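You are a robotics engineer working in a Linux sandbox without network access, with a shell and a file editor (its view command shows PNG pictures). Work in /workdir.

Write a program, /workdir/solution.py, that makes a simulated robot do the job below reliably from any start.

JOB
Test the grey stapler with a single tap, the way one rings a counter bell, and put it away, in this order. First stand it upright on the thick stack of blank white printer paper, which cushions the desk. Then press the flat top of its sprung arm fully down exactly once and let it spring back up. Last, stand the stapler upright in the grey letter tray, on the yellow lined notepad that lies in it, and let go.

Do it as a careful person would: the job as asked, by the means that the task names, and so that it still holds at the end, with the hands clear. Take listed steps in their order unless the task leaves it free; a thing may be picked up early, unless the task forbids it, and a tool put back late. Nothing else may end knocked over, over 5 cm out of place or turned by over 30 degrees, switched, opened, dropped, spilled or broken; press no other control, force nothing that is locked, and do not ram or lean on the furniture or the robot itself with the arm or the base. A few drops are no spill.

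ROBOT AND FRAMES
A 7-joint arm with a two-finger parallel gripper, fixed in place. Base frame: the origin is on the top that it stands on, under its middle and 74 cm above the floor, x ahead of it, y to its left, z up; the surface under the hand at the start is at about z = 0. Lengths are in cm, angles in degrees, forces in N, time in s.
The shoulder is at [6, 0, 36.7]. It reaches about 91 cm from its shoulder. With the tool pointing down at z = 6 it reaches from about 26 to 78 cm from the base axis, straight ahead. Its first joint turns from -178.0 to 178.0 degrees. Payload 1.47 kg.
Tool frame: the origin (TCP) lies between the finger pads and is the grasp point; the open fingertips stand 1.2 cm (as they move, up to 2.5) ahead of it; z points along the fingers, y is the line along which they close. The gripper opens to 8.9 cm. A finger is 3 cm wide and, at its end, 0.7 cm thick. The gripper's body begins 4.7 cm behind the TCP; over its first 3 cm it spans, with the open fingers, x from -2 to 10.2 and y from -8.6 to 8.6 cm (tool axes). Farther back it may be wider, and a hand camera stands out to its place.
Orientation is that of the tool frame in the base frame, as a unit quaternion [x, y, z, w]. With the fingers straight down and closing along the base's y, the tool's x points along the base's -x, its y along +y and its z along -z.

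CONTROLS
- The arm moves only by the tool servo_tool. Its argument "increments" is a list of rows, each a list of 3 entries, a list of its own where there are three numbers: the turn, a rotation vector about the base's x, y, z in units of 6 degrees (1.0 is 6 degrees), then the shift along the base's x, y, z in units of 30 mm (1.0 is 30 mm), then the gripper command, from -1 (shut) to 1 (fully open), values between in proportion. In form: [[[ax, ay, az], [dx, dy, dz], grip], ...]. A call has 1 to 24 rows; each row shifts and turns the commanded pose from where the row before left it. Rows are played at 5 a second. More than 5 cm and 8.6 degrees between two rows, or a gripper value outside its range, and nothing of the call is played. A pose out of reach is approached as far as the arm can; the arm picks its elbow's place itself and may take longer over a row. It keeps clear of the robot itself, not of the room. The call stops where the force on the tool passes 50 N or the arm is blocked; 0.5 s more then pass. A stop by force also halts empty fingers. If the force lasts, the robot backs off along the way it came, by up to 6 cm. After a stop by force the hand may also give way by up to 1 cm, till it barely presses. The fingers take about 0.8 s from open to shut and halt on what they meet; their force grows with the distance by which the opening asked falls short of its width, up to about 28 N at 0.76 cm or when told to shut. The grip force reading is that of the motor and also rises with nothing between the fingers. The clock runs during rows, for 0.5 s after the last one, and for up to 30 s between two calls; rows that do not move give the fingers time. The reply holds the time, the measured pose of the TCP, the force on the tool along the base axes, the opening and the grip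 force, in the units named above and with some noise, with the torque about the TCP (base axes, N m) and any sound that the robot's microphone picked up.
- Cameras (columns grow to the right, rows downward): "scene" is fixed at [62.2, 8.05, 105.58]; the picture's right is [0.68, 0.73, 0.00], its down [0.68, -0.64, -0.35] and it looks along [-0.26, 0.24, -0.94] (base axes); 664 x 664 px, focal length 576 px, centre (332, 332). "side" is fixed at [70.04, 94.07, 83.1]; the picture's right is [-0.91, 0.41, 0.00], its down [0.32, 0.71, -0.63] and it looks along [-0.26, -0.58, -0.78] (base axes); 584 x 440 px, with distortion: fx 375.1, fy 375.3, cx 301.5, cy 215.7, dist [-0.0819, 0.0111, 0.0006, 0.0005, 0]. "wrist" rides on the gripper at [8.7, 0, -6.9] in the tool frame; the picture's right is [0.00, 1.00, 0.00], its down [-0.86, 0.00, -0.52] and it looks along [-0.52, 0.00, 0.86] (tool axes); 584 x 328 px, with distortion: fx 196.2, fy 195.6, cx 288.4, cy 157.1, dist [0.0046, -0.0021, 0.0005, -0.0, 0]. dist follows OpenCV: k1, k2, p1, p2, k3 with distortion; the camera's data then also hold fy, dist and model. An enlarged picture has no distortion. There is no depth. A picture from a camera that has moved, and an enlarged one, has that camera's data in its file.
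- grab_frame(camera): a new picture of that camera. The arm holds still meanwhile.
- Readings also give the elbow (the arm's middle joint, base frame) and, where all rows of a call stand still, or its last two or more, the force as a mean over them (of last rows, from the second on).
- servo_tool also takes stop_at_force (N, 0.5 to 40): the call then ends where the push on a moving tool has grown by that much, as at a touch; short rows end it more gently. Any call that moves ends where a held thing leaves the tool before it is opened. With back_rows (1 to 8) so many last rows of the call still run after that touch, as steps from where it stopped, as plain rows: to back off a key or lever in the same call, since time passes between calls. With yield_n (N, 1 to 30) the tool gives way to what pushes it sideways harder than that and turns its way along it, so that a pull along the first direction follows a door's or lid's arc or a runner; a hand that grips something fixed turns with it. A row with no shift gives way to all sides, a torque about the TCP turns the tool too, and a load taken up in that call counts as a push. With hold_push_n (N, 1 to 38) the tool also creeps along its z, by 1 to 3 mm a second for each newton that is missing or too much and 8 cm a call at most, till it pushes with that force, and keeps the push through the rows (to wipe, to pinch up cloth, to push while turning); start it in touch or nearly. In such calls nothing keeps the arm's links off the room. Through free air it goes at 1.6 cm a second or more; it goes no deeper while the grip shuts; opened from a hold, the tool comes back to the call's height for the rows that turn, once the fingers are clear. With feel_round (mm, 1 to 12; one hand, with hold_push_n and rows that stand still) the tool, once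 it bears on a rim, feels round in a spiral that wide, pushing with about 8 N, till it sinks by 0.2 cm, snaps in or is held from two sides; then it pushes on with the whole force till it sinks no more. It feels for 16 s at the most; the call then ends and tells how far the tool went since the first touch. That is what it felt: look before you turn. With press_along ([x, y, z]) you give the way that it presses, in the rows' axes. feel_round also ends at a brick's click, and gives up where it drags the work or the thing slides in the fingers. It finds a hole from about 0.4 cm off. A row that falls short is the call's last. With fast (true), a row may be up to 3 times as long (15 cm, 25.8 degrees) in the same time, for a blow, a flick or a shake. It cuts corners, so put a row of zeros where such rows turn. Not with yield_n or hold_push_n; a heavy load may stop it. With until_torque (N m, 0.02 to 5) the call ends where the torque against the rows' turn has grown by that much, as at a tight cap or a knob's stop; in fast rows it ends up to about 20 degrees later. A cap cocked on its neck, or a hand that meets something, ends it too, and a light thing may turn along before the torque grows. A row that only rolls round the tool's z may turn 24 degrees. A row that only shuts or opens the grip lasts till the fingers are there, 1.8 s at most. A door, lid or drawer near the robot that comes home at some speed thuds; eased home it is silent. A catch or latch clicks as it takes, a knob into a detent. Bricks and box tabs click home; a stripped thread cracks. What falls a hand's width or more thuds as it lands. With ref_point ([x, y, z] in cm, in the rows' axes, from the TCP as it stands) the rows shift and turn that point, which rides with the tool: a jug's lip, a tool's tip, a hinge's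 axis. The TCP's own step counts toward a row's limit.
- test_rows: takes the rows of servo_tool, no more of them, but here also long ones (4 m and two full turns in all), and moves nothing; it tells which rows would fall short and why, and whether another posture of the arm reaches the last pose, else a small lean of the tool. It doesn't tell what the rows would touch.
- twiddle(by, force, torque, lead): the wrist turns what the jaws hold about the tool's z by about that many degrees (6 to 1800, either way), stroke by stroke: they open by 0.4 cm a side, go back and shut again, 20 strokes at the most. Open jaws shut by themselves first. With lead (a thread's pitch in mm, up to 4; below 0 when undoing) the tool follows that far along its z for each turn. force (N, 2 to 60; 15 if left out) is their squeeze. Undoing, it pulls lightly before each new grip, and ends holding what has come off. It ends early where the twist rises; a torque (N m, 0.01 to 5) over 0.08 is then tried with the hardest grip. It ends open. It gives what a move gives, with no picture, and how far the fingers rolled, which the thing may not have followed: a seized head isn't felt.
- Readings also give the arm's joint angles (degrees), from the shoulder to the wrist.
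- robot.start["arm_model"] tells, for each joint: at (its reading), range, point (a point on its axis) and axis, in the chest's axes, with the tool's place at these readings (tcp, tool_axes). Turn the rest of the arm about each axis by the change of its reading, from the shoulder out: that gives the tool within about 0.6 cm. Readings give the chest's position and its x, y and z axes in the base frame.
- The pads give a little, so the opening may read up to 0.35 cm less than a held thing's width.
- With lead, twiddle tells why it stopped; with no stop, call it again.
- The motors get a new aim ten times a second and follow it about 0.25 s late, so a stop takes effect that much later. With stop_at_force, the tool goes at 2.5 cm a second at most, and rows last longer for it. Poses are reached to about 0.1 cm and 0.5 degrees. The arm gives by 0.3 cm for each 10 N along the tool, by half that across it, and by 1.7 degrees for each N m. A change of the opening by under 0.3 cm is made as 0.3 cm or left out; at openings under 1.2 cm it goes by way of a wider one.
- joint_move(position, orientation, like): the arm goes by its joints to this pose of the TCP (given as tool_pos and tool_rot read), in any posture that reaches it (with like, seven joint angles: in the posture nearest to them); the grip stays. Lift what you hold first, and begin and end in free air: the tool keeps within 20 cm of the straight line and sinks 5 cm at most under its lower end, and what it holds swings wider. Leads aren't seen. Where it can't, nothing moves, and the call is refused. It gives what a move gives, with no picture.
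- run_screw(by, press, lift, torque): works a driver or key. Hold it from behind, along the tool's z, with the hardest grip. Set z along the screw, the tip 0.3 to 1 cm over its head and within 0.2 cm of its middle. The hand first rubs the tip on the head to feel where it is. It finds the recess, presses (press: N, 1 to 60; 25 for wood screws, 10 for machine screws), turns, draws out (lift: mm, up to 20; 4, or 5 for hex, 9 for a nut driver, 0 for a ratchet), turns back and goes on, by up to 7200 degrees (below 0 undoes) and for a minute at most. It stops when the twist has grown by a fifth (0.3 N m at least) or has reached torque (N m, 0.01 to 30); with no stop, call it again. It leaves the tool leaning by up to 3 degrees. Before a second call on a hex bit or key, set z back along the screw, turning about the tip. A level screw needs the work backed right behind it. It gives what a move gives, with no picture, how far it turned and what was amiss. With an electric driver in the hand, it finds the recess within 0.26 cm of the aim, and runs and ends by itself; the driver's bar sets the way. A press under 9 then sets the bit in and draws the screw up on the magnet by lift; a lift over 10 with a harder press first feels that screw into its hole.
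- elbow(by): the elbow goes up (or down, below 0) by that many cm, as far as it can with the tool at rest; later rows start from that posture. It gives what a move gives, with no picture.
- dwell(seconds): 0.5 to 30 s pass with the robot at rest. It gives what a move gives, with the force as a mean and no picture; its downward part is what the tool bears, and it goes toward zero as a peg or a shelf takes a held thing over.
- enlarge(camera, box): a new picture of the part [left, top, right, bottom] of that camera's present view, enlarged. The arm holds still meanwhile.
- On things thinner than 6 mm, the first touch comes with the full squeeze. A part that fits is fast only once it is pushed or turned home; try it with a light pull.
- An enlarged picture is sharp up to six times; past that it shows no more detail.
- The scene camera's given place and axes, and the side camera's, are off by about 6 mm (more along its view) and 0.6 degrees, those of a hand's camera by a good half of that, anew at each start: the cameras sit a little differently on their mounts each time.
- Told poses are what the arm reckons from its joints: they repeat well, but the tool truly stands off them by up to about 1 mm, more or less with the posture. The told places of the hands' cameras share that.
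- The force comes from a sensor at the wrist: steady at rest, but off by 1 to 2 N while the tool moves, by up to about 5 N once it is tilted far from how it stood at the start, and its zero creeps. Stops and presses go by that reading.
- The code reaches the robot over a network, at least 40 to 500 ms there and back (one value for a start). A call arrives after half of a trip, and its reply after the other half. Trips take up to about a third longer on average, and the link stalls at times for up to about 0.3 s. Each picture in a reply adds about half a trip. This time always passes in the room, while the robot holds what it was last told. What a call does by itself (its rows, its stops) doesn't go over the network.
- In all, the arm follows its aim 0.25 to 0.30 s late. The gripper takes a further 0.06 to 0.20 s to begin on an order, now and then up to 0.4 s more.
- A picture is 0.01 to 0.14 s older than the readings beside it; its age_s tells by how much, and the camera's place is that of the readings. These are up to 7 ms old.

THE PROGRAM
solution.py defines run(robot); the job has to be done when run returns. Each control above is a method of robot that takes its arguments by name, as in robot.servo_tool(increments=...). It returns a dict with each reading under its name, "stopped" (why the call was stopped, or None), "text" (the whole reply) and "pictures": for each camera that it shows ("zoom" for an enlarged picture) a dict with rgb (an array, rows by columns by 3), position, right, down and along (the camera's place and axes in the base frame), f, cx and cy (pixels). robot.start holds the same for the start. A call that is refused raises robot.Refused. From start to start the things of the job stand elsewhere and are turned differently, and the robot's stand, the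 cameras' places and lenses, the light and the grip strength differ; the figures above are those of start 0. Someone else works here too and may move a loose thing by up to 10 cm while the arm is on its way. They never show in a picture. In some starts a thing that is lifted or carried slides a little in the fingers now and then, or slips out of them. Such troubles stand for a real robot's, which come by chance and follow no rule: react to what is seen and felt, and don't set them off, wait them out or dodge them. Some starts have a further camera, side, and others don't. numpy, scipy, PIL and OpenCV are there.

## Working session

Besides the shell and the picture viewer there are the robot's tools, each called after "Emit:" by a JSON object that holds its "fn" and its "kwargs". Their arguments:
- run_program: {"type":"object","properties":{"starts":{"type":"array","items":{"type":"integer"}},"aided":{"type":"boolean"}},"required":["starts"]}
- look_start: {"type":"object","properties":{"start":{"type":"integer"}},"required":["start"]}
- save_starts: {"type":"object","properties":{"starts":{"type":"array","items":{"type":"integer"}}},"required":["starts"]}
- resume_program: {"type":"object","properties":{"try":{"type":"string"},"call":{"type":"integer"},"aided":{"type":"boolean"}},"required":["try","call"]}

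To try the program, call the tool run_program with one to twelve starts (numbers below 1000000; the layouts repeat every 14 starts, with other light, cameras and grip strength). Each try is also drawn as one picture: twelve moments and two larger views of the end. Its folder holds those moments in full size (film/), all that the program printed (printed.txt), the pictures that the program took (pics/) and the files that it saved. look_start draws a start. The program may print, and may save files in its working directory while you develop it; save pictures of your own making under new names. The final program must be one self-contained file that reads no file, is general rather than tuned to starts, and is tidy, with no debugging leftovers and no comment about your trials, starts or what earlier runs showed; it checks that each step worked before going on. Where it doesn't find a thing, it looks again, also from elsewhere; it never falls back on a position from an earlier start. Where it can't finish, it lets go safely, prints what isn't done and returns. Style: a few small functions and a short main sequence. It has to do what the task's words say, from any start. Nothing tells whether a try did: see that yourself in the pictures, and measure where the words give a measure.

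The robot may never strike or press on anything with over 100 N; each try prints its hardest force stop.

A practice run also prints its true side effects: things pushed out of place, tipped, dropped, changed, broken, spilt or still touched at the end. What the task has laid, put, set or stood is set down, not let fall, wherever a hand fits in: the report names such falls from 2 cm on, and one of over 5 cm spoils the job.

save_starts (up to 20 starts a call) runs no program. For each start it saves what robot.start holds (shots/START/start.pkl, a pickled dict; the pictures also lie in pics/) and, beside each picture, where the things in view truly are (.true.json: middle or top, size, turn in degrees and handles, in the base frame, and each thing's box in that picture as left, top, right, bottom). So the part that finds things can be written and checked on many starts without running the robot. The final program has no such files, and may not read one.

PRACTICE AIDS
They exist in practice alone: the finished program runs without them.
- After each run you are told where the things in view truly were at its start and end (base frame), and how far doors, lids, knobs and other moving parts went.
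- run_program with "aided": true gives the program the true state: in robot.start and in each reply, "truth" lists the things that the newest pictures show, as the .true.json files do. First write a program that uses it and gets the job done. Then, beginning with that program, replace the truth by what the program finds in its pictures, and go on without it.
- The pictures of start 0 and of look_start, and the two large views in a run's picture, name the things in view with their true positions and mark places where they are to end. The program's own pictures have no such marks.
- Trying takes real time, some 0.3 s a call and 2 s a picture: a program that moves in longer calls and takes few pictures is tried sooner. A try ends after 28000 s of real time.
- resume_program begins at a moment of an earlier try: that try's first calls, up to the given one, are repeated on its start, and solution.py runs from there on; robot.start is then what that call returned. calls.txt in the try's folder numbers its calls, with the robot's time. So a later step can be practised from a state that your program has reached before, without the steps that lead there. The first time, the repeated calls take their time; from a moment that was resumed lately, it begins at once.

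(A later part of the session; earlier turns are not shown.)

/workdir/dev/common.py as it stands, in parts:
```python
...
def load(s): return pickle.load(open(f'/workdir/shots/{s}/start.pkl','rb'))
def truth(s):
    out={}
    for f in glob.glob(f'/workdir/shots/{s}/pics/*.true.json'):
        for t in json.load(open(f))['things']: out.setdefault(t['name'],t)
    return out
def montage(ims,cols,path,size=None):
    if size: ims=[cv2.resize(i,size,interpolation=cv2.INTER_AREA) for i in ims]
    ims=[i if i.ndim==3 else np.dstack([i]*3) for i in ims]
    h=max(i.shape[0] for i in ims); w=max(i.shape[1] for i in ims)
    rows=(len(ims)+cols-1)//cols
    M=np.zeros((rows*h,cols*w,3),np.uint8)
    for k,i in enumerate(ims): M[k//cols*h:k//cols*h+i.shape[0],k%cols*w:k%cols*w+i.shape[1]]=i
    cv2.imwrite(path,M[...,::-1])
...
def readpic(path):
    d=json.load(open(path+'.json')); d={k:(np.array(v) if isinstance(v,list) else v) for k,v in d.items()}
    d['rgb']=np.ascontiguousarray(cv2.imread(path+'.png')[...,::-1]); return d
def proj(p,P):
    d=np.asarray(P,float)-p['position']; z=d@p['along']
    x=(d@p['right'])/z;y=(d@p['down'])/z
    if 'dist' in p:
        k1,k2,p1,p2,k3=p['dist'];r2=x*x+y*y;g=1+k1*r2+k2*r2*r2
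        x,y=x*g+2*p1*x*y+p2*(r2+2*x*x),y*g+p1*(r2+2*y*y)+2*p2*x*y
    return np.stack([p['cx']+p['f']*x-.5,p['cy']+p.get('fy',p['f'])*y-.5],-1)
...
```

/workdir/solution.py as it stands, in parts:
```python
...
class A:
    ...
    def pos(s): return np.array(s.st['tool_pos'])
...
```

```bash
cd /workdir/runs; for s in 1 2; do grep -B9 -A3 '^tap' 005_start$s/printed.txt | cut -c1-330 | sed 's/ P \[[^]]*\]//'; echo; done; head -12 005_start2/printed.txt | cut -c1-230
```

```text
carry 13.5 [43.91, 33.95, 7.47] err 0.1 F [-0.2, 0.3, -2.6] gap 3.51 24.8 S [43.8, 34.1, 4.5] -54.0 tilt 4 rel [ 0.2 -0.   3. ] arm -0.0 [ 28  33  14 119 -16  29 -74]  
turn 15.2 [43.79, 33.99, 7.43] err 0.1 F [0.0, -0.1, -2.7] gap 3.51 24.6 S [43.8, 34.3, 4.1] -91.0 tilt 6 rel [0.3 0.  3.3] arm -0.0 [ 35  33   7 119  -8  28 -42]  
turn 16.8 [43.8, 33.98, 7.39] err 0.1 F [-0.2, 0.1, -2.7] gap 3.51 24.8 S [44.1, 34.2, 4.0] -128.0 tilt 6 rel [0.3 0.1 3.4] arm -0.0 [ 43  32  -1 119   2  28 -12]  
turn 17.6 [43.78, 33.99, 7.33] err 0.1 F [-0.2, -0.2, -2.6] gap 3.51 25.0 S [44.1, 34.2, 4.0] -135.0 tilt 6 rel [0.4 0.1 3.3] arm -0.0 [ 45  33  -3 119   4  28  -6]  
set 19.0 [43.78, 33.95, 6.93] err 2.3 F [-0.3, 0.2, -2.5] gap 3.51 24.9 S [44.1, 34.2, 3.6] -135.0 tilt 6 rel [0.4 0.  3.3] arm -0.0 [ 45  33  -3 119   3  28  -5] stopped in row 4: the force on the tool changed by as much as was asked; the commanded pos 
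open 20.3 [43.79, 33.95, 6.94] err None F [-0.2, 0.2, -0.3] gap 5.95 0.1 S [44.2, 34.3, 2.8] -135.0 tilt 0 rel [0.5 0.  4.1] arm -0.0 [ 45  33  -3 119   3  28  -5]  
up 21.5 [43.73, 33.9, 13.01] err 0.1 F [-0.3, 0.0, -0.6] gap 5.95 0.0 S [44.2, 34.3, 2.8] -135.0 tilt 0 rel [ 0.6  0.  10.2] arm -0.0 [ 45  25  -3 120   2  35  -4]  
shut 23.1 [43.74, 33.92, 12.97] err None F [-0.2, 0.0, -0.5] gap 0.0 20.5 S [44.2, 34.3, 2.8] -135.0 tilt 0 rel [ 0.6  0.  10.2] arm -0.0 [ 45  25  -3 120   2  35  -4]  
over 24.3 [47.0, 37.09, 10.33] err 0.1 F [-0.4, -0.1, -0.6] gap 0.0 20.7 S [44.2, 34.3, 2.8] -135.0 tilt 0 rel [-3.9 -0.   7.5] arm -0.0 [ 45  35  -3 108   2  37  -4]  
tap 28.6 [47.44, 37.6, 12.47] err None F [-0.3, -0.1, -0.5] gap 0.0 20.5 S [44.2, 34.3, 2.8] -135.0 tilt 0 rel [-4.6  0.   9.7] arm -0.0 [ 44  33  -2 107   2  40  -4]  thud
None
up 29.8 [47.52, 37.59, 16.0] err 0.1 F [-0.3, -0.1, -0.4] gap 0.0 20.5 S [44.2, 34.3, 2.8] -135.0 tilt 0 rel [-4.7  0.  13.2] arm -0.0 [ 44  29  -2 106   2  44  -4]  
hover 31.1 [43.44, 33.55, 17.48] err 0.1 F [0.4, -0.3, -0.1] gap 0.0 20.2 S [44.2, 34.3, 2.8] -135.0 tilt 0 rel [-4.   0.  14.2] arm -0.0 [ 42  12   0 139   5   9  -8]  

carry 19.7 [37.46, 24.01, 7.39] err 2.0 F [-0.1, -0.2, -2.3] gap 3.47 24.0 S [34.9, 25.3, 4.8] -27.0 tilt 0 rel [-2.9  0.   2.6] arm -0.0 [  2  23  30 142 -34  21  89]  
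carry 20.6 [36.89, 22.11, 7.48] err 0.1 F [0.1, -0.2, -2.5] gap 3.47 23.8 S [34.3, 23.4, 4.9] -27.0 tilt 0 rel [-2.9  0.   2.6] arm -0.0 [  0  21  30 145 -33  19  87]  
turn 22.4 [36.91, 22.21, 7.37] err 0.1 F [-0.5, -0.2, -2.9] gap 3.47 23.6 S [34.0, 21.7, 4.8] 9.0 tilt 0 rel [-2.9  0.1  2.6] arm -0.0 [ -8  24  37 144 -42  22  57]  
turn 24.1 [36.92, 22.12, 7.31] err 0.1 F [0.0, -0.3, -2.3] gap 3.47 24.3 S [34.8, 20.1, 4.7] 45.0 tilt 0 rel [-2.9 -0.   2.6] arm -0.0 [-16  27  44 144 -49  24  26]  
set 27.1 [36.95, 22.09, 5.44] err 0.8 F [0.1, 0.0, -2.1] gap 3.47 23.8 S [34.9, 20.0, 2.9] 44.0 tilt 0 rel [-2.9  0.   2.5] arm -0.0 [-11  30  38 142 -54  23  31] stopped in row 12: the force on the tool changed by as much as was asked; the commanded po 
open 28.4 [36.93, 22.18, 5.46] err None F [0.3, -0.1, 0.1] gap 6.05 0.2 S [34.9, 20.1, 2.8] 44.0 tilt 0 rel [-2.9  0.   2.7] arm -0.0 [-11  30  38 142 -54  23  31]  
up 29.7 [36.94, 22.14, 11.36] err 0.1 F [0.3, -0.2, -0.2] gap 6.05 0.1 S [34.9, 20.1, 2.8] 44.0 tilt 0 rel [-2.9 -0.   8.6] arm -0.0 [-25  19  56 146 -36  28  17]  
shut 31.4 [36.96, 22.16, 11.44] err None F [0.2, -0.2, -0.1] gap 0.0 13.9 S [34.9, 20.1, 2.8] 44.0 tilt 0 rel [-2.9 -0.   8.6] arm -0.0 [-25  19  56 146 -36  28  17]  
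over 32.7 [32.0, 17.25, 10.34] err 0.1 F [-0.1, 0.0, -0.2] gap 0.0 14.1 S [34.9, 20.1, 2.8] 44.0 tilt 0 rel [4.1 0.  7.5] arm -0.0 [-40   9  67 160 -27  18   8]  
tap 37.1 [31.55, 16.83, 12.63] err None F [-0.4, 0.1, 0.1] gap 0.0 13.7 S [34.9, 20.1, 2.8] 44.0 tilt 0 rel [4.7 0.1 9.8] arm -0.0 [-78  11 106 161 -27  24   8]  thud
None
up 38.4 [31.51, 16.86, 16.01] err 0.1 F [-0.1, -0.2, 0.2] gap 0.0 13.7 S [34.9, 20.1, 2.8] 44.0 tilt 0 rel [ 4.7  0.1 13.2] arm -0.0 [-90  22 117 160 -35  36  14]  
hover 39.7 [34.18, 19.38, 17.33] err 0.1 F [0.0, 0.0, -0.2] gap 0.0 13.8 S [34.9, 20.1, 2.8] 44.0 tilt 0 rel [-3.9 -0.1 14. ] arm -0.0 [-102   19  121  166  -54   10   26]  

hover 5.7 [43.92, 37.33, 18.28] err 6.1 F [-0.2, -0.5, -0.1] gap 8.88 0.1 S [43.5, 43.0, 1.6] -27.0 tilt 0 rel [-0.1 -5.7 16.7] arm -0.0 P [36.9, 22.1, 0.6] [  6  30  43 112 -26  49  60]  
hover 7.3 [43.39, 42.96, 16.06] err 0.2 F [-0.6, -0.1, -0.2] gap 8.88 0.0 S [43.5, 43.0, 1.6] -27.0 tilt 0 rel [ 0.1 -0.1 14.5] arm -0.0 P [36.9, 22.1, 0.6] [ 19  36  35 103 -26  49  93]  
pre 8.8 [43.4, 42.96, 16.07] err None F [0.0, -0.4, -0.1] gap 6.0 0.1 S [43.5, 43.0, 1.6] -27.0 tilt 0 rel [ 0.1 -0.1 14.5] arm -0.0 P [36.9, 22.1, 0.6] [ 19  36  35 103 -26  49  93]  
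near 10.1 [43.57, 43.03, 9.21] err 0.1 F [0.0, -0.4, 0.1] gap 6.0 0.0 S [43.5, 43.0, 1.6] -27.0 tilt 0 rel [-0.1  0.   7.6] arm -0.0 P [36.9, 22.1, 0.6] [ 23  44  30 102 -31  43  96]  
down 12.8 [43.44, 42.94, 4.21] err 0.1 F [0.0, -0.3, 0.0] gap 6.0 0.1 S [40.7, 44.0, 1.6] -27.0 tilt 0 rel [-2.9  0.3  2.6] arm -0.0 P [36.9, 22.1, 0.6] [ 24  50  27 101 -35  37  98]  
shut 14.8 [43.42, 42.9, 4.2] err None F [-0.1, -0.2, 0.1] gap 3.47 23.6 S [40.8, 44.2, 1.6] -27.0 tilt 0 rel [-2.9  0.   2.6] arm -0.0 P [36.9, 22.1, 0.6] [ 24  50  27 101 -35  37  98]  
lift 16.1 [43.43, 42.94, 7.42] err 0.0 F [-0.2, -0.2, -2.4] gap 3.47 24.2 S [40.8, 44.2, 4.8] -27.0 tilt 0 rel [-2.9  0.1  2.6] arm -0.0 P [36.9, 22.1, 0.6] [ 22  46  29 102 -32  41  96]  
carry 18.0 [40.4, 33.47, 7.41] err 11.9 F [0.2, -0.1, -2.5] gap 3.47 23.9 S [37.8, 34.8, 4.8] -27.0 tilt 0 rel [-2.9 -0.   2.6] arm -0.0 P [36.9, 22.1, 0.6] [ 12  34  30 124 -34  30  95]  
carry 19.7 [37.46, 24.01, 7.39] err 2.0 F [-0.1, -0.2, -2.3] gap 3.47 24.0 S [34.9, 25.3, 4.8] -27.0 tilt 0 rel [-2.9  0.   2.6] arm -0.0 P [36.9, 22.1, 0.6] [  2  23  30 142 -34  21  89]  
carry 20.6 [36.89, 22.11, 7.48] err 0.1 F [0.1, -0.2, -2.5] gap 3.47 23.8 S [34.3, 23.4, 4.9] -27.0 tilt 0 rel [-2.9  0.   2.6] arm -0.0 P [36.9, 22.1, 0.6] [  0  21  30 145 -33  19  87]  
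turn 22.4 [36.91, 22.21, 7.37] err 0.1 F [-0.5, -0.2, -2.9] gap 3.47 23.6 S [34.0, 21.7, 4.8] 9.0 tilt 0 rel [-2.9  0.1  2.6] arm -0.0 P [36.9, 22.1, 0.6] [ -8  24  37 144 -42  22  57]  
turn 24.1 [36.92, 22.12, 7.31] err 0.1 F [0.0, -0.3, -2.3] gap 3.47 24.3 S [34.8, 20.1, 4.7] 45.0 tilt 0 rel [-2.9 -0.   2.6] arm -0.0 P [36.9, 22.1, 0.6] [-16  27  44 144 -49  24  26]  
```

View /workdir/runs/005_start8/film.png

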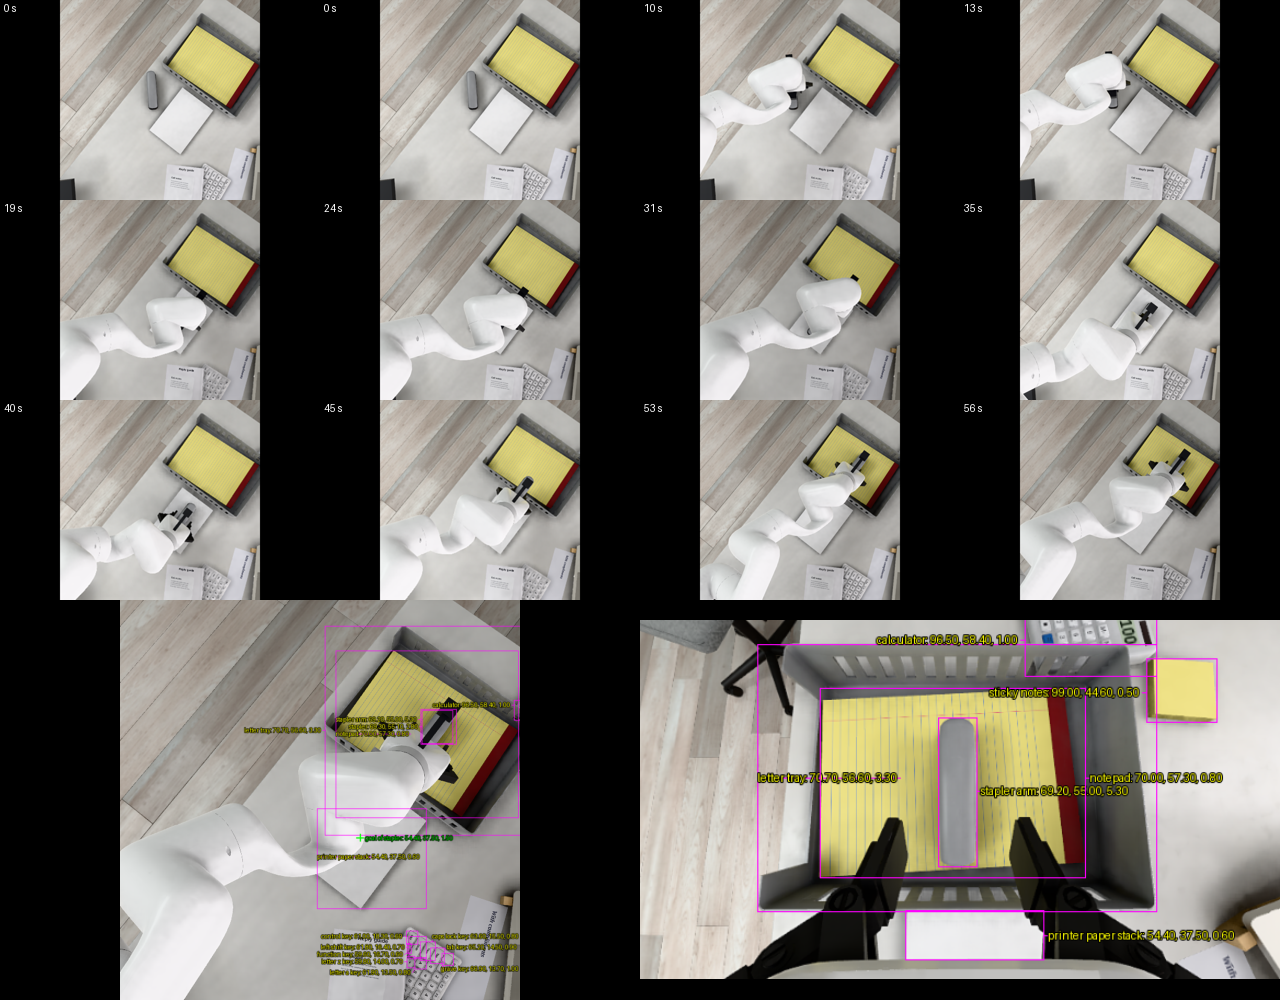

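Emit:
{"fn": "save_starts", "kwargs": {"starts": [20,21,22,23,24,25,26,27,28,29,30,31,32,33,34,35,36,37,38,39]}}

```text
shots/20: start.pkl, pics/000_scene.true.json, pics/000_wrist.true.json, pics/000_side.true.json
shots/21: start.pkl, pics/000_scene.true.json, pics/000_wrist.true.json, pics/000_side.true.json
shots/22: start.pkl, pics/000_scene.true.json, pics/000_wrist.true.json, pics/000_side.true.json
shots/23: start.pkl, pics/000_scene.true.json, pics/000_wrist.true.json, pics/000_side.true.json
shots/24: start.pkl, pics/000_scene.true.json, pics/000_wrist.true.json, pics/000_side.true.json
shots/25: start.pkl, pics/000_scene.true.json, pics/000_wrist.true.json, pics/000_side.true.json
shots/26: start.pkl, pics/000_scene.true.json, pics/000_wrist.true.json, pics/000_side.true.json
shots/27: start.pkl, pics/000_scene.true.json, pics/000_wrist.true.json, pics/000_side.true.json
shots/28: start.pkl, pics/000_scene.true.json, pics/000_wrist.true.json, pics/000_side.true.json
shots/29: start.pkl, pics/000_scene.true.json, pics/000_wrist.true.json, pics/000_side.true.json
shots/30: start.pkl, pics/000_scene.true.json, pics/000_wrist.true.json, pics/000_side.true.json
shots/31: start.pkl, pics/000_scene.true.json, pics/000_wrist.true.json, pics/000_side.true.json
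shots/32: start.pkl, pics/000_scene.true.json, pics/000_wrist.true.json, pics/000_side.true.json
shots/33: start.pkl, pics/000_scene.true.json, pics/000_wrist.true.json, pics/000_side.true.json
shots/34: start.pkl, pics/000_scene.true.json, pics/000_wrist.true.json, pics/000_side.true.json
shots/35: start.pkl, pics/000_scene.true.json, pics/000_wrist.true.json, pics/000_side.true.json
shots/36: start.pkl, pics/000_scene.true.json, pics/000_wrist.true.json, pics/000_side.true.json
shots/37: start.pkl, pics/000_scene.true.json, pics/000_wrist.true.json, pics/000_side.true.json
shots/38: start.pkl, pics/000_scene.true.json, pics/000_wrist.true.json, pics/000_side.true.json
shots/39: start.pkl, pics/000_scene.true.json, pics/000_wrist.true.json, pics/000_side.true.json
```

Emit:
{"fn": "save_starts", "kwargs": {"starts": [40,41,42,43,44,45,46,47,48,49,50,51,52,53,54,55,56,57,58,59]}}

```text
shots/40: start.pkl, pics/000_scene.true.json, pics/000_wrist.true.json, pics/000_side.true.json
shots/41: start.pkl, pics/000_scene.true.json, pics/000_wrist.true.json, pics/000_side.true.json
shots/42: start.pkl, pics/000_scene.true.json, pics/000_wrist.true.json, pics/000_side.true.json
shots/43: start.pkl, pics/000_scene.true.json, pics/000_wrist.true.json, pics/000_side.true.json
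shots/44: start.pkl, pics/000_scene.true.json, pics/000_wrist.true.json, pics/000_side.true.json
shots/45: start.pkl, pics/000_scene.true.json, pics/000_wrist.true.json, pics/000_side.true.json
shots/46: start.pkl, pics/000_scene.true.json, pics/000_wrist.true.json, pics/000_side.true.json
shots/47: start.pkl, pics/000_scene.true.json, pics/000_wrist.true.json, pics/000_side.true.json
shots/48: start.pkl, pics/000_scene.true.json, pics/000_wrist.true.json, pics/000_side.true.json
shots/49: start.pkl, pics/000_scene.true.json, pics/000_wrist.true.json, pics/000_side.true.json
shots/50: start.pkl, pics/000_scene.true.json, pics/000_wrist.true.json, pics/000_side.true.json
shots/51: start.pkl, pics/000_scene.true.json, pics/000_wrist.true.json, pics/000_side.true.json
shots/52: start.pkl, pics/000_scene.true.json, pics/000_wrist.true.json, pics/000_side.true.json
shots/53: start.pkl, pics/000_scene.true.json, pics/000_wrist.true.json, pics/000_side.true.json
shots/54: start.pkl, pics/000_scene.true.json, pics/000_wrist.true.json, pics/000_side.true.json
shots/55: start.pkl, pics/000_scene.true.json, pics/000_wrist.true.json, pics/000_side.true.json
shots/56: start.pkl, pics/000_scene.true.json, pics/000_wrist.true.json, pics/000_side.true.json
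shots/57: start.pkl, pics/000_scene.true.json, pics/000_wrist.true.json, pics/000_side.true.json
shots/58: start.pkl, pics/000_scene.true.json, pics/000_wrist.true.json, pics/000_side.true.json
shots/59: start.pkl, pics/000_scene.true.json, pics/000_wrist.true.json, pics/000_side.true.json
```

```bash
cd /workdir/dev; cp ../solution.py aided_v1.py; cat > model.py <<'E'
import numpy as np, cv2
from scipy.spatial.transform import Rotation as Rot
def rounded(half_l, half_w, radius, bulge=0.0):
    a=np.radians([0,22.5,45,67.5,90])
    q=np.vstack([np.c_[half_l-radius+radius*np.cos(a),half_w-radius+radius*np.sin(a)],[[half_l*.45,half_w+bulge*.8],[0,half_w+bulge]]])
    return np.vstack([q*s for s in ([1,1],[1,-1],[-1,1],[-1,-1])])
def parts(p):
    L,W,r,b,h,arch,ins,x0,z0,sl,zm=p
    base=np.vstack([np.c_[o,np.full(len(o),z)] for o,z in ((rounded(7.4,1.8,1.1),0),(rounded(7.5,1.9,1.2),.3),(rounded(7.5,1.9,1.2),.7),(rounded(7.3,1.7,1.0),1))])
    rings=[]
    for i,f in ((0,0),(0,zm),(ins*.35,zm+(1-zm)*.7),(ins,1)):
        o=rounded(L-i,W-i,max(r-i,.2),b);rings.append(np.c_[o,f*(h-arch*(o[:,0]/L)**2)])
    cover=Rot.from_euler('y',-sl,degrees=True).apply(np.vstack(rings))+[x0,0,z0]
    return base,cover
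P0=[7.05,1.66,1.0,.12,1.6,.45,.7,0,3.8,8,.5]
E
cat > fitmodel.py <<'E'
from common import *
from model import *
from scipy.optimize import minimize
from scipy.ndimage import map_coordinates,gaussian_filter
R='../runs/002_start0/pics/';R4='../runs/004_start0/pics/'
pics=[readpic(R+n) for n in ('001_zoom','002_zoom','005_zoom','009_zoom')]+[readpic(R4+'005_wrist'),readpic(R4+'002_wrist')]
c=np.array([33.6,22.4,0]);RR=Rot.from_euler('z',55+180,degrees=True)
def hull(pic,P,off):
    return cv2.convexHull((proj(pic,RR.apply(P)+c+off)).astype(np.float32))[:,0].astype(float)
def samp(h,n=150):
    h2=np.vstack([h,h[:1]]);d=np.diff(h2,axis=0);l=np.linalg.norm(d,axis=1);s=np.r_[0,np.cumsum(l)];t=(np.arange(n)+.5)/n*s[-1]
    i=np.searchsorted(s,t)-1;p=h2[i]+d[i]*((t-s[i])/l[i])[:,None];nn=np.c_[d[i,1],-d[i,0]]/l[i,None];return p,nn
def score(pic,L,p,off,d):
    b,cv=parts(p);hc=hull(pic,cv,off);hb=hull(pic,b,off);tot=0
    for h,isb in((hc,0),(hb,1)):
        q,n=samp(h)
        if isb: k=np.array([cv2.pointPolygonTest(hc.astype(np.float32),tuple(x),False)<0 for x in q]);q,n=q[k],n[k]
        f=lambda u:map_coordinates(L,u[:,::-1].T,order=1,mode='nearest')
        s=f(q+d*n)-f(q-d*n);tot+=np.sum(np.log1p(np.abs(s)/.05))
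    return tot/150
offs=[np.array([-.8,-.7,0.]),np.array([-.5,.5,0]),np.zeros(3),np.array([0,0,0.]),np.zeros(3),np.zeros(3)]
p=np.array(P0,float)
for it,sg in enumerate((3,2,1.2,1.2)):
    Ls=[gaussian_filter(np.log(x['rgb'].mean(2)+10),sg*(1 if i<4 else .6)) for i,x in enumerate(pics)]
    for i,x in enumerate(pics):
        if it==0:
            g=[np.array([a,b,0]) for a in np.arange(-1.6,1.6,.2) for b in np.arange(-1.6,1.6,.2)] if i<2 else [np.array([a,b,0]) for a in np.arange(-.6,.7,.2) for b in np.arange(-.6,.7,.2)]
            offs[i]=max(g,key=lambda o:score(x,Ls[i],p,o,sg))
        r=minimize(lambda o:-score(x,Ls[i],p,o,sg)+.3*o[2]**2,offs[i],method='Nelder-Mead',options=dict(initial_simplex=offs[i]+np.vstack([np.zeros(3),np.eye(3)*.1]),maxfev=100));offs[i]=r.x
    sc=np.array([.1,.05,.1,.03,.1,.1,.1,.1,.1,.5,.1])
    r=minimize(lambda p:-sum(score(x,Ls[i],p,offs[i],sg) for i,x in enumerate(pics)),p,method='Nelder-Mead',options=dict(initial_simplex=p+np.vstack([np.zeros(11),np.diag(sc)]),maxfev=500));p=r.x
    print(np.round(p,2),r.fun)
print(np.round(offs,2))
ims=[]
for i,x in enumerate(pics):
    im=x['rgb'].copy()
    for P,col in zip(parts(p),((0,255,0),(255,0,0))): cv2.polylines(im,[np.round(hull(x,P,offs[i])*16).astype(np.int32)],True,col,1,cv2.LINE_AA,4)
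    ims.append(im[170:500,50:634] if i==0 else im[60:390] if i==1 else im)
montage(ims,3,'m1.png')
E
time python3 fitmodel.py
```

```text
[ 7.07  1.61  1.04  0.08  1.85  0.8   0.84 -0.06  3.75  7.11  0.73] -17.585481275244156
[ 7.1   1.59  1.05  0.08  1.88  0.81  0.87 -0.09  3.73  7.13  0.75] -17.218767810921733
[ 7.11  1.61  1.06  0.08  1.87  0.86  0.85 -0.12  3.73  7.19  0.75] -16.117916586927407
[ 7.11  1.61  1.07  0.07  1.88  0.88  0.87 -0.13  3.73  7.22  0.76] -16.191328408383786
[[ 0.75  0.89  0.22]
 [ 0.76 -0.04 -0.32]
 [ 0.31 -0.3   0.17]
 [-0.03 -0.48 -0.04]
 [-0.24  0.17 -0.01]
 [-0.45  0.17 -0.02]]
real	0m11.810s
user	0m11.673s
sys	0m0.164s
```

View /workdir/dev/m1.png

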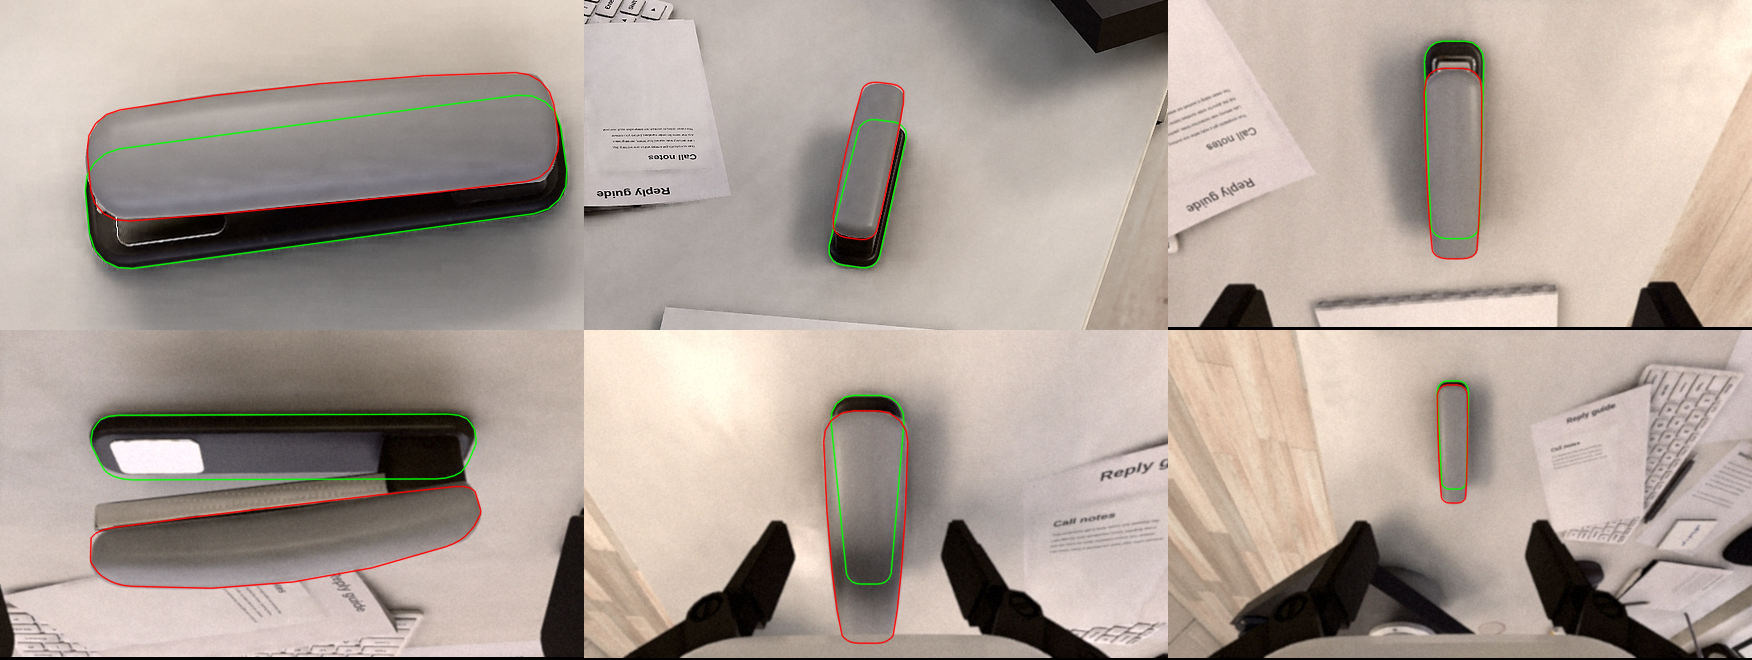

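```bash
cd /workdir/dev; cat > see.py <<'E'
from collections import namedtuple
from itertools import product

import cv2
import numpy as np
from scipy.spatial.transform import Rotation

UP = np.array([0.0, 0.0, 1.0])
SHOULDER = np.array([6.0, 0.0, 36.7])

# Sheets: length, width and the height of their top (cm).
Sheet = namedtuple("Sheet", "length width top")
PAPER = Sheet(21.1, 14.9, 1.2)
PAD = Sheet(25.6, 21.0, 1.2)

# A thing as seen: the middle of its footprint (of its top, for a sheet), its axes, how well it fits.
Pose = namedtuple("Pose", "pos rot score")


def wrap(angle, period=360.0):
    return (angle + period / 2) % period - period / 2


def level(angle):
    return np.array([np.cos(np.radians(angle)), np.sin(np.radians(angle)), 0.0])


def angle_of(vector):
    return np.degrees(np.arctan2(vector[1], vector[0]))


def turned(yaw, pitch=0.0, roll=0.0):
    return Rotation.from_euler("ZYX", [yaw, pitch, roll], degrees=True).as_matrix()


def rounded_ring(half_length, half_width, radius, bulge=0.0):
    a = np.radians(np.linspace(0, 90, 5))
    corner = np.c_[half_length + radius * (np.cos(a) - 1), half_width + radius * (np.sin(a) - 1)]
    quarter = np.vstack([corner, [[0.45 * half_length, half_width + 0.8 * bulge], [0, half_width + bulge]]])
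    return np.vstack([quarter * signs for signs in product((1, -1), repeat=2)])


def stapler_shape():
    """Corner points of the grey cover and of the black foot; x points to the nose, z up."""
    foot, cover = [], []
    for inset, z in ((0.1, 0.0), (0.0, 0.3), (0.0, 0.7), (0.2, 1.0)):
        ring = rounded_ring(7.5 - inset, 1.9 - inset, 1.2 - inset)
        foot.append(np.c_[ring, np.full(len(ring), z)])
    for inset, share in ((0.0, 0.0), (0.0, 0.76), (0.3, 0.93), (0.87, 1.0)):
        ring = rounded_ring(7.11 - inset, 1.63 - inset, 1.07 - inset, 0.08)
        cover.append(np.c_[ring, share * (1.88 - 0.88 * (ring[:, 0] / 7.11) ** 2)])
    return np.vstack(cover) @ turned(0, -7.2).T + [-0.13, 0, 3.73], np.vstack(foot)


COVER, FOOT = stapler_shape()


def hand_shape(gap):
    """Corner points (tool frame) of the convex parts of the hand that its own camera sees."""
    face = gap / 2
    root = np.sqrt(5.5 ** 2 - (face - 0.9) ** 2) - 9.1
    parts = [[(x, y, z) for x in (2.2, -2) for y in (-5.5, 5.5) for z in (-4.3, -6.5)]]
    for side in (1, -1):
        finger = [(face, root + 6.1), (face + 0.7, root + 6.1), (face + 2.2, root + 1.8), (face, root + 1.0)]
        link = [(face + 2.2, root + 2.2), (face + 4.0, root), (face + 3.5, root - 2.5), (face, root - 2.5), (face, root + 2.2)]
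        parts += [[(x, side * y, z) for x in (1.6, -1.6) for y, z in ring] for ring in (finger, link)]
    return [np.array(part) for part in parts]


class View:
    """A picture with its camera."""

    def __init__(self, picture):
        self.camera = picture
        self.eye = np.asarray(picture["position"], float)
        self.axes = np.array([picture[k] for k in ("right", "down", "along")], float)
        log = np.log(cv2.GaussianBlur(picture["rgb"].astype(np.float32), (0, 0), 0.7) + 12)
        self.light = log.mean(axis=2)
        self.yellow = log[..., :2].mean(axis=2) - log[..., 2]
        self.clear = np.ones(self.light.shape, np.float32)

    def project(self, points):
        p = (points - self.eye) @ self.axes.T
        xy = p[..., :2] / np.maximum(p[..., 2:], 0.5)
        k1, k2 = self.camera.get("dist", (0, 0))[:2]
        r2 = np.minimum((xy ** 2).sum(axis=-1, keepdims=True), 3.0)
        focal = [self.camera["f"], self.camera.get("fy", self.camera["f"])]
        return xy * (1 + k1 * r2 + k2 * r2 ** 2) * focal + [self.camera["cx"] - 0.5, self.camera["cy"] - 0.5]

    def hide(self, parts, margin=7):
        """Marks what these convex parts cover as unseen."""
        for part in parts:
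            hull = cv2.convexHull(np.round(self.project(part)).astype(np.int32))
            cv2.fillConvexPoly(self.clear, hull, 0)
            cv2.polylines(self.clear, [hull], True, 0, 2 * margin)

    def sample(self, image, pixels):
        pixels = np.atleast_2d(pixels).astype(np.float32)
        grid = pixels if pixels.ndim == 3 else pixels[None]
        border = cv2.BORDER_CONSTANT if image is self.clear else cv2.BORDER_REPLICATE
        return cv2.remap(image, grid, None, cv2.INTER_LINEAR, borderMode=border).reshape(pixels.shape[:-1])

    def pixels_per_cm(self, point):
        return self.camera["f"] / max((point - self.eye) @ self.axes[2], 1.0)


def outline(view, points, count):
    """Evenly spaced points on the outline of a convex part, and its outward normals in the picture."""
    pixels = view.project(points).astype(np.float32)
    ring = cv2.convexHull(pixels, returnPoints=False)[:, 0]
    ring = np.append(ring, ring[0])
    sides = np.diff(pixels[ring], axis=0)
    way = np.append(0, np.cumsum(np.linalg.norm(np.diff(points[ring], axis=0), axis=1)))
    at = (np.arange(count) + 0.5) / count * way[-1]
    side = sides[np.searchsorted(way, at) - 1]
    normals = side[:, ::-1] * [1, -1] / (np.linalg.norm(side, axis=1, keepdims=True) + 1e-9)
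    return np.stack([np.interp(at, way, c) for c in points[ring].T], axis=1), normals, pixels[ring]


def stapler_edges(view, pose):
    """The stapler's visible outline, each point with its polarity (1: darker inside, 0: either)."""
    parts = [outline(view, shape @ pose.rot.T + pose.pos, 72) + (polarity,)
             for shape, polarity in ((COVER, 0), (FOOT, 1))]
    near, far = parts if (view.eye - pose.pos) @ pose.rot[:, 2] > 2 else parts[::-1]
    shown = np.array([cv2.pointPolygonTest(near[2], p, True) < -1 for p in view.project(far[0]).tolist()])
    polarity = np.append(np.full(72, near[3]), np.full(shown.sum(), far[3]))
    return np.vstack([near[0], far[0][shown]]), np.vstack([near[1], far[1][shown]]), polarity


def edge_strength(view, image, pixels, normals, polarity, width, contrast):
    """How clear an edge across each normal is at these pixels (0 to 1), and whether it is seen."""
    step = normals * width
    across = view.sample(image, pixels + step) - view.sample(image, pixels - step)
    along = view.sample(image, pixels + step[..., ::-1] * [1, -1]) - view.sample(image, pixels - step[..., ::-1] * [1, -1])
    rise = np.maximum(np.where(polarity == 0, np.abs(across), across * polarity) - np.abs(along), 0)
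    return rise / (rise + contrast), view.sample(view.clear, pixels) > 0.99


def align(view, image, edges, pose, freedoms, contrast, scales=(1, 0.45, 0.2, 0.08)):
    """Shifts and turns a pose till its outline lies on the picture's edges.

    A freedom is a twist: three shifts (cm) and three turns (degrees) in the base frame, as large as its range.
    """
    freedoms = np.array(freedoms, float)
    steps = np.array(list(product(np.linspace(-1, 1, 9 if len(freedoms) < 4 else 7), repeat=len(freedoms))))
    for scale in scales:
        points, normals, polarity = edges(view, pose)
        pixels = view.project(points)
        moved = [points + t[:3] + np.cross(np.radians(t[3:]), points - pose.pos) for t in freedoms * 0.01]
        gains = np.array([((view.project(m) - pixels) * normals).sum(axis=1) for m in moved]) * 100 * scale
        reach = int(min(np.abs(gains).sum(axis=0).max(), 150)) + 1
        offsets = np.arange(-reach, reach + 0.1, 0.5)
        line = pixels[:, None] + offsets[:, None] * normals[:, None]
        width = max(1.2, np.median(np.abs(gains).max(axis=0)) / 5)
        strength, seen = edge_strength(view, image, line, normals[:, None], polarity[:, None], width, contrast)
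        strength = np.where(seen, strength, 0.25)
        index = np.clip(np.round((steps @ gains + reach) * 2).astype(int), 0, len(offsets) - 1)
        total = strength[np.arange(len(points)), index].mean(axis=1) - 0.002 * (steps ** 2).sum(axis=1)
        twist = steps[total.argmax()] @ freedoms * scale
        pose = Pose(pose.pos + twist[:3], Rotation.from_rotvec(twist[3:], degrees=True).as_matrix() @ pose.rot, 0)
    points, normals, polarity = edges(view, pose)
    strength, seen = edge_strength(view, image, view.project(points), normals, polarity, 1.5, contrast)
    return pose._replace(score=float((strength * seen).sum() / max(seen.sum(), 0.45 * len(seen))))


def sliding(pose, shift, turn):
    """The freedoms of a thing that rests on a level top."""
    yaw = angle_of(pose.rot[:, 0])
    return [[*level(yaw) * shift, 0, 0, 0], [*level(yaw + 90) * shift, 0, 0, 0], [0, 0, 0, 0, 0, turn]]


CELL = 0.4


def window(image, length, width, along=0.0, across=0.0):
    """Mean of a ground map over a box (cm) that stands off each cell by along and across."""
    size = [2 * int(s / CELL / 2) + 1 for s in (length, width)]
    shift = np.float32([[1, 0, -along / CELL], [0, 1, -across / CELL]])
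    return cv2.warpAffine(cv2.blur(image, size), shift, image.shape[::-1], borderMode=cv2.BORDER_REPLICATE)


def scan(view, images, respond, centre, radius, turn_step, count):
    """The places and turns around centre, in its level plane, at which a filter responds best."""
    half = int((radius + 13) / CELL)
    grid = np.stack(np.meshgrid(*[np.arange(-half, half + 1) * CELL] * 2, [0.0]), axis=-1)[:, :, 0]
    pixels = view.project(grid + centre)
    maps = [view.sample(image, pixels) for image in images]
    inside = np.linalg.norm(grid, axis=-1) <= radius
    found = []
    for yaw in range(0, 180, turn_step):
        turn = cv2.getRotationMatrix2D((half, half), yaw, 1)
        response = respond(*[cv2.warpAffine(m, turn, m.shape, borderMode=cv2.BORDER_REPLICATE) for m in maps])
        rows, cols = np.nonzero(inside & (response >= cv2.dilate(response, np.ones((9, 15)))))
        for k in np.argsort(-response[rows, cols])[:count]:
            found.append(Pose(centre + turned(yaw) @ grid[rows[k], cols[k]], turned(yaw), response[rows[k], cols[k]]))
    best = []
    for pose in sorted(found, key=lambda p: -p.score):
        if all(np.linalg.norm(pose.pos - b.pos) > 2.5 or abs(pose.rot[:, 0] @ b.rot[:, 0]) < 0.97 for b in best):
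            best.append(pose)
            if len(best) == count:
                break
    return best


def grey_bar(light, busy, clear):
    """Responds to a smooth bar of the cover's size that is darker than its surroundings."""
    inside = window(light, 12, 2)
    sides = [np.abs(window(light, 12, 1, 0, s * 2.4) - inside) for s in (1, -1)]
    ends = [np.abs(window(light, 1, 2, s * 8.2, 0) - inside) for s in (1, -1)]
    darker = window(light, 20, 12) - inside
    edges = sum(np.tanh(e / 0.3) for e in sides) + 0.6 * sum(np.tanh(e / 0.3) for e in ends)
    return (edges + np.tanh(darker / 0.2) - 2 * window(busy, 12, 2)) * np.minimum(window(clear, 14, 3) / 0.5, 1)


def looks_like_stapler(view, pose):
    """From 0 to 1: the cover is smooth, neither black nor brighter than the desk, and the foot is darker."""
    spots = np.array([(x, y, 4.9 + 0.11 * x) for x in np.linspace(-5.5, 5.5, 23) for y in (-0.5, 0.0, 0.5)])
    pixels = view.project(spots @ pose.rot.T + pose.pos)
    cover = view.sample(view.light, pixels).reshape(23, 3)
    seen = view.sample(view.clear, pixels).reshape(23, 3).min(axis=1) > 0.99
    if seen.sum() < 6:
        return 0.0
    ring = np.array([level(a) for a in range(0, 360, 10)]) * [10, 6, 0] @ turned(angle_of(pose.rot[:, 0])).T
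    shade = np.percentile(view.sample(view.light, view.project(ring + pose.pos)), 75) - np.median(cover[seen])
    rough = np.abs(np.diff(cover[seen], axis=0)).mean()
    return float(np.interp(shade, [0, 0.12, 1.2, 1.6], [0, 1, 1, 0]) * np.interp(rough, [0.05, 0.12], [1, 0]))


def fit_stapler(view, pose, shift=1.6, turn=7):
    pose = align(view, view.light, stapler_edges, pose, sliding(pose, shift, turn), 0.1)
    return pose._replace(score=pose.score * looks_like_stapler(view, pose))


def find_stapler(view, centre, radius, rolls=(0,), count=6):
    """The best fitting stapler on the top that holds centre: upright, or rolled on a side."""
    busy = np.tanh(cv2.morphologyEx(view.light, cv2.MORPH_GRADIENT, np.ones((3, 3))) / 0.3)
    fits = []
    for roll in rolls:
        cover, rest = turned(0, 0, roll) @ [0, 0, 4.7], 1.9 * UP * (roll != 0)
        for bar in scan(view, [view.light, busy, view.clear], grey_bar, centre + rest + cover[2] * UP, radius, 6, count):
            for rot in (bar.rot, bar.rot @ turned(180)):
                fits.append(fit_stapler(view, Pose(bar.pos - rot @ cover, rot @ turned(0, 0, roll), 0)))
    return sorted(fits, key=lambda p: -p.score)


def sheet_edges(sheet):
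    corners = np.array([(x * sheet.length / 2, y * sheet.width / 2, 0) for x, y in product((1, -1), repeat=2)])
    return lambda view, pose: outline(view, corners @ pose.rot.T + pose.pos, 100)[:2] + (np.full(100, -1),)


def find_sheet(view, sheet, centre, radius):
    """The blank white stack, or the yellow pad: a rectangle that stands out along all four sides."""
    if sheet is PAPER:
        image, contrast = view.light, 0.04
        marks = cv2.morphologyEx(view.light, cv2.MORPH_BLACKHAT, np.ones((7, 7))) > 0.13
        flaws = 25 * (marks | (view.light < np.percentile(view.light, 90) - 0.55) | (view.yellow > np.median(view.yellow) + 0.25))
    else:
        image, contrast = view.yellow, 0.15
        flaws = 1.5 * (view.yellow < np.median(view.yellow[view.yellow < 0.35]) + 0.25)
    flaws = cv2.blur(flaws * view.clear, (3, 3)).astype(np.float32)

    def respond(image, flaws, clear):
        rise_x, rise_y = (np.tanh(cv2.Sobel(image, -1, *d) / 4 / contrast) * clear for d in ((1, 0), (0, 1)))
        sides = [-s * window(rise_y, sheet.length, CELL, 0, s * sheet.width / 2) for s in (1, -1)]
        sides += [-s * window(rise_x, CELL, sheet.width, s * sheet.length / 2, 0) for s in (1, -1)]
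        return sum(sides) / 4 - window(flaws, sheet.length - 2, sheet.width - 2)

    fits = []
    for pose in scan(view, [image, flaws, view.clear], respond, np.append(centre[:2], sheet.top), radius, 3, 3):
        pose = align(view, image, sheet_edges(sheet), pose, sliding(pose, 0.8, 3), contrast, (1, 0.4, 0.15))
        face = np.stack(np.meshgrid(np.linspace(-1, 1, 80) * (sheet.length / 2 - 1), np.linspace(-1, 1, 60) * (sheet.width / 2 - 1), [0.0]), axis=-1)[:, :, 0]
        pixels = view.project(face @ pose.rot.T + pose.pos)
        flawed = view.sample(flaws, pixels) * view.sample(view.clear, pixels)
        fits.append(pose._replace(score=pose.score - flawed.mean()))
    return sorted(fits, key=lambda p: -p.score)
E
cat > ev1.py <<'E'
import sys,time
from common import *
from see import *
from multiprocessing import Pool
cv2.setNumThreads(1)
cam=sys.argv[1];what=sys.argv[2]
def one(s):
    d=load(s);T=truth(s);v=View(d['pictures'][cam]);t0=time.time()
    if cam=='wrist':
        R=Rotation.from_quat(d['tool_rot']).as_matrix();v.hide([p@R.T+d['tool_pos'] for p in hand_shape(d['finger_gap'])])
    if what=='s':
        f=find_stapler(v,np.array([45,20,0.]),50);t=T['stapler'];c=t['centre'];y=t['yaw']+180;per=360
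    elif what=='p':
        f=find_sheet(v,PAPER,np.array([45,20,0.]),50);t=T['printer paper stack'];c=t['centre'];y=t['yaw']+90;per=180
    else:
        f=find_sheet(v,PAD,np.array([55,25,0.]),55);t=T['letter tray'];c=np.array(t['top'])+2.2*level(t['yaw']-90);y=t['yaw']+93;per=180
    e=[(p.pos[:2]-c[:2],wrap(angle_of(p.rot[:,0])-y,per),p.score) for p in f]
    good=[x for x in e if np.linalg.norm(x[0])<3 and abs(x[1])<10];flip=[x for x in e if np.linalg.norm(x[0])<3 and abs(x[1])>170]
    bad=[x for x in e if np.linalg.norm(x[0])>=4]
    g=lambda l:round(l[0][2],2) if l else -1
    return s,g(good),g(flip),g(bad),(np.round(good[0][0],1).tolist(),round(good[0][1],1)) if good else None,round(time.time()-t0,1)
if __name__=='__main__':
    r=Pool(2).map(one,range(int(sys.argv[3]) if len(sys.argv)>3 else 60))
    a=np.array([x[1:4] for x in r]);print(cam,what,'good pct',np.percentile(a[:,0],[0,10,25,50,100]).round(2),'bad pct',np.percentile(a[:,2],[50,90,100]).round(2),'flipwins',int((a[:,1]>a[:,0]).sum()),'t',r[0][-1])
    E=np.array([x[4][0]+[x[4][1]] for x in r if x[4]]);print('err mean',E.mean(0).round(2),'std',E.std(0).round(2),'max',abs(E).max(0))
    print(' '.join(f'{x[0]}:{x[1]}/{x[3]}' for x in r if max(x[1],x[2])<x[3]+.1 or max(x[1],x[2])<.45))
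E
for w in s p y; do python3 ev1.py scene $w; done
```

```text
scene s good pct [-1. -1. -1. -1. -1.] bad pct [0.18 0.31 0.57] flipwins 0 t 0.3
scene p good pct [-1.    0.82  0.86  0.88  0.92] bad pct [0.33 0.48 0.55] flipwins 0 t 0.4
err mean [ 0.01 -0.03  0.06] std [0.77 0.9  0.53] max [1.6 2.3 1.2]
6:-1/0.3499999940395355 10:-1/0.36000001430511475 26:0.4099999964237213/0.2800000011920929 58:-1/0.33000001311302185 59:-1/0.28999999165534973
scene y good pct [0.35 0.45 0.49 0.5  0.61] bad pct [0.18 0.51 0.55] flipwins 0 t 0.4
err mean [-0.54  0.28 -0.2 ] std [1.18 1.1  0.58] max [2.6 2.5 2.6]
0:0.41999998688697815/0.1599999964237213 2:0.3499999940395355/0.1899999976158142 4:0.49000000953674316/0.5 8:0.5400000214576721/0.5299999713897705 9:0.49000000953674316/0.5199999809265137 15:0.5299999713897705/0.5 20:0.5699999928474426/0.5299999713897705 23:0.4699999988079071/0.4699999988079071 24:0.5299999713897705/0.5 29:0.4099999964237213/0.4699999988079071 31:0.5600000023841858/0.5099999904632568 33:0.44999998807907104/0.5199999809265137 36:0.5/0.4099999964237213 45:0.5299999713897705/0.5099999904632568 47:0.5400000214576721/0.550000011920929 52:0.5099999904632568/0.5 53:0.5/0.47999998927116394 55:0.41999998688697815/0.20999999344348907 56:0.44999998807907104/0.4699999988079071/workdir/dev/ev1.py:25: RuntimeWarning: Mean of empty slice.
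  E=np.array([x[4][0]+[x[4][1]] for x in r if x[4]]);print('err mean',E.mean(0).round(2),'std',E.std(0).round(2),'max',abs(E).max(0))
numpy/_core/_methods.py:144: RuntimeWarning: invalid value encountered in scalar divide
  ret = ret.dtype.type(ret / rcount)
numpy/_core/_methods.py:222: RuntimeWarning: Degrees of freedom <= 0 for slice
  ret = _var(a, axis=axis, dtype=dtype, out=out, ddof=ddof,
numpy/_core/_methods.py:180: RuntimeWarning: invalid value encountered in divide
  arrmean = um.true_divide(arrmean, div, out=arrmean,
numpy/_core/_methods.py:214: RuntimeWarning: invalid value encountered in scalar divide
  ret = ret.dtype.type(ret / rcount)
Traceback (most recent call last):
  File "/workdir/dev/ev1.py", line 25, in <module>
    E=np.array([x[4][0]+[x[4][1]] for x in r if x[4]]);print('err mean',E.mean(0).round(2),'std',E.std(0).round(2),'max',abs(E).max(0))
                                                                                                                         ~~~~~~~~~~^^^
ValueError: zero-size array to reduction operation maximum which has no identity
```

```bash
cd /workdir/dev; cat >> common.py <<'E'
def draw(v,rgb,pose,edges,col=(255,0,0)):
    P,N,pol=edges(v,pose)
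    for u in v.project(P): cv2.circle(rgb,(int(round(u[0])),int(round(u[1]))),1,col,-1)
    u=v.project(pose.pos);cv2.putText(rgb,'%.2f'%pose.score,(int(u[0]),int(u[1])),0,.6,col,2)
E
python3 - <<'E'
from common import *
from see import *
ims=[]
for s in (0,4,9):
    d=load(s);v=View(d['pictures']['scene']);im=d['pictures']['scene']['rgb'].copy()
    f=find_stapler(v,np.array([45,20,0.]),50)
    print([(p.pos.round(1).tolist(),round(p.score,2)) for p in f[::2]])
    for p in f[::2]: draw(v,im,p,stapler_edges)
    for p in find_sheet(v,PAD,np.array([55,25,0.]),55)[:2]: draw(v,im,p,sheet_edges(PAD),(0,0,255))
    ims.append(im)
montage(ims,3,'m1.png')
E
```

```text
[([9.4, 8.0, 0.0], 0.27), ([4.0, -9.7, 0.0], 0.24), ([7.4, -10.7, 0.0], 0.08), ([9.4, -6.4, 0.0], 0.05), ([12.6, 44.6, 0.0], 0.0), ([12.0, 48.5, 0.0], 0.0)]
[([9.5, -13.1, 0.0], 0.23), ([10.4, -12.4, 0.0], 0.18), ([10.6, -12.7, 0.0], 0.09), ([45.9, -0.5, 0.0], 0.08), ([45.7, 1.0, 0.0], 0.06), ([45.7, 1.0, 0.0], 0.06)]
[([43.1, -10.5, 0.0], 0.06), ([35.7, 3.4, 0.0], 0.01), ([69.7, 31.4, 0.0], 0.0), ([35.3, 3.0, 0.0], 0.0), ([43.1, -11.6, 0.0], 0.0), ([35.0, 1.9, 0.0], 0.0)]
```

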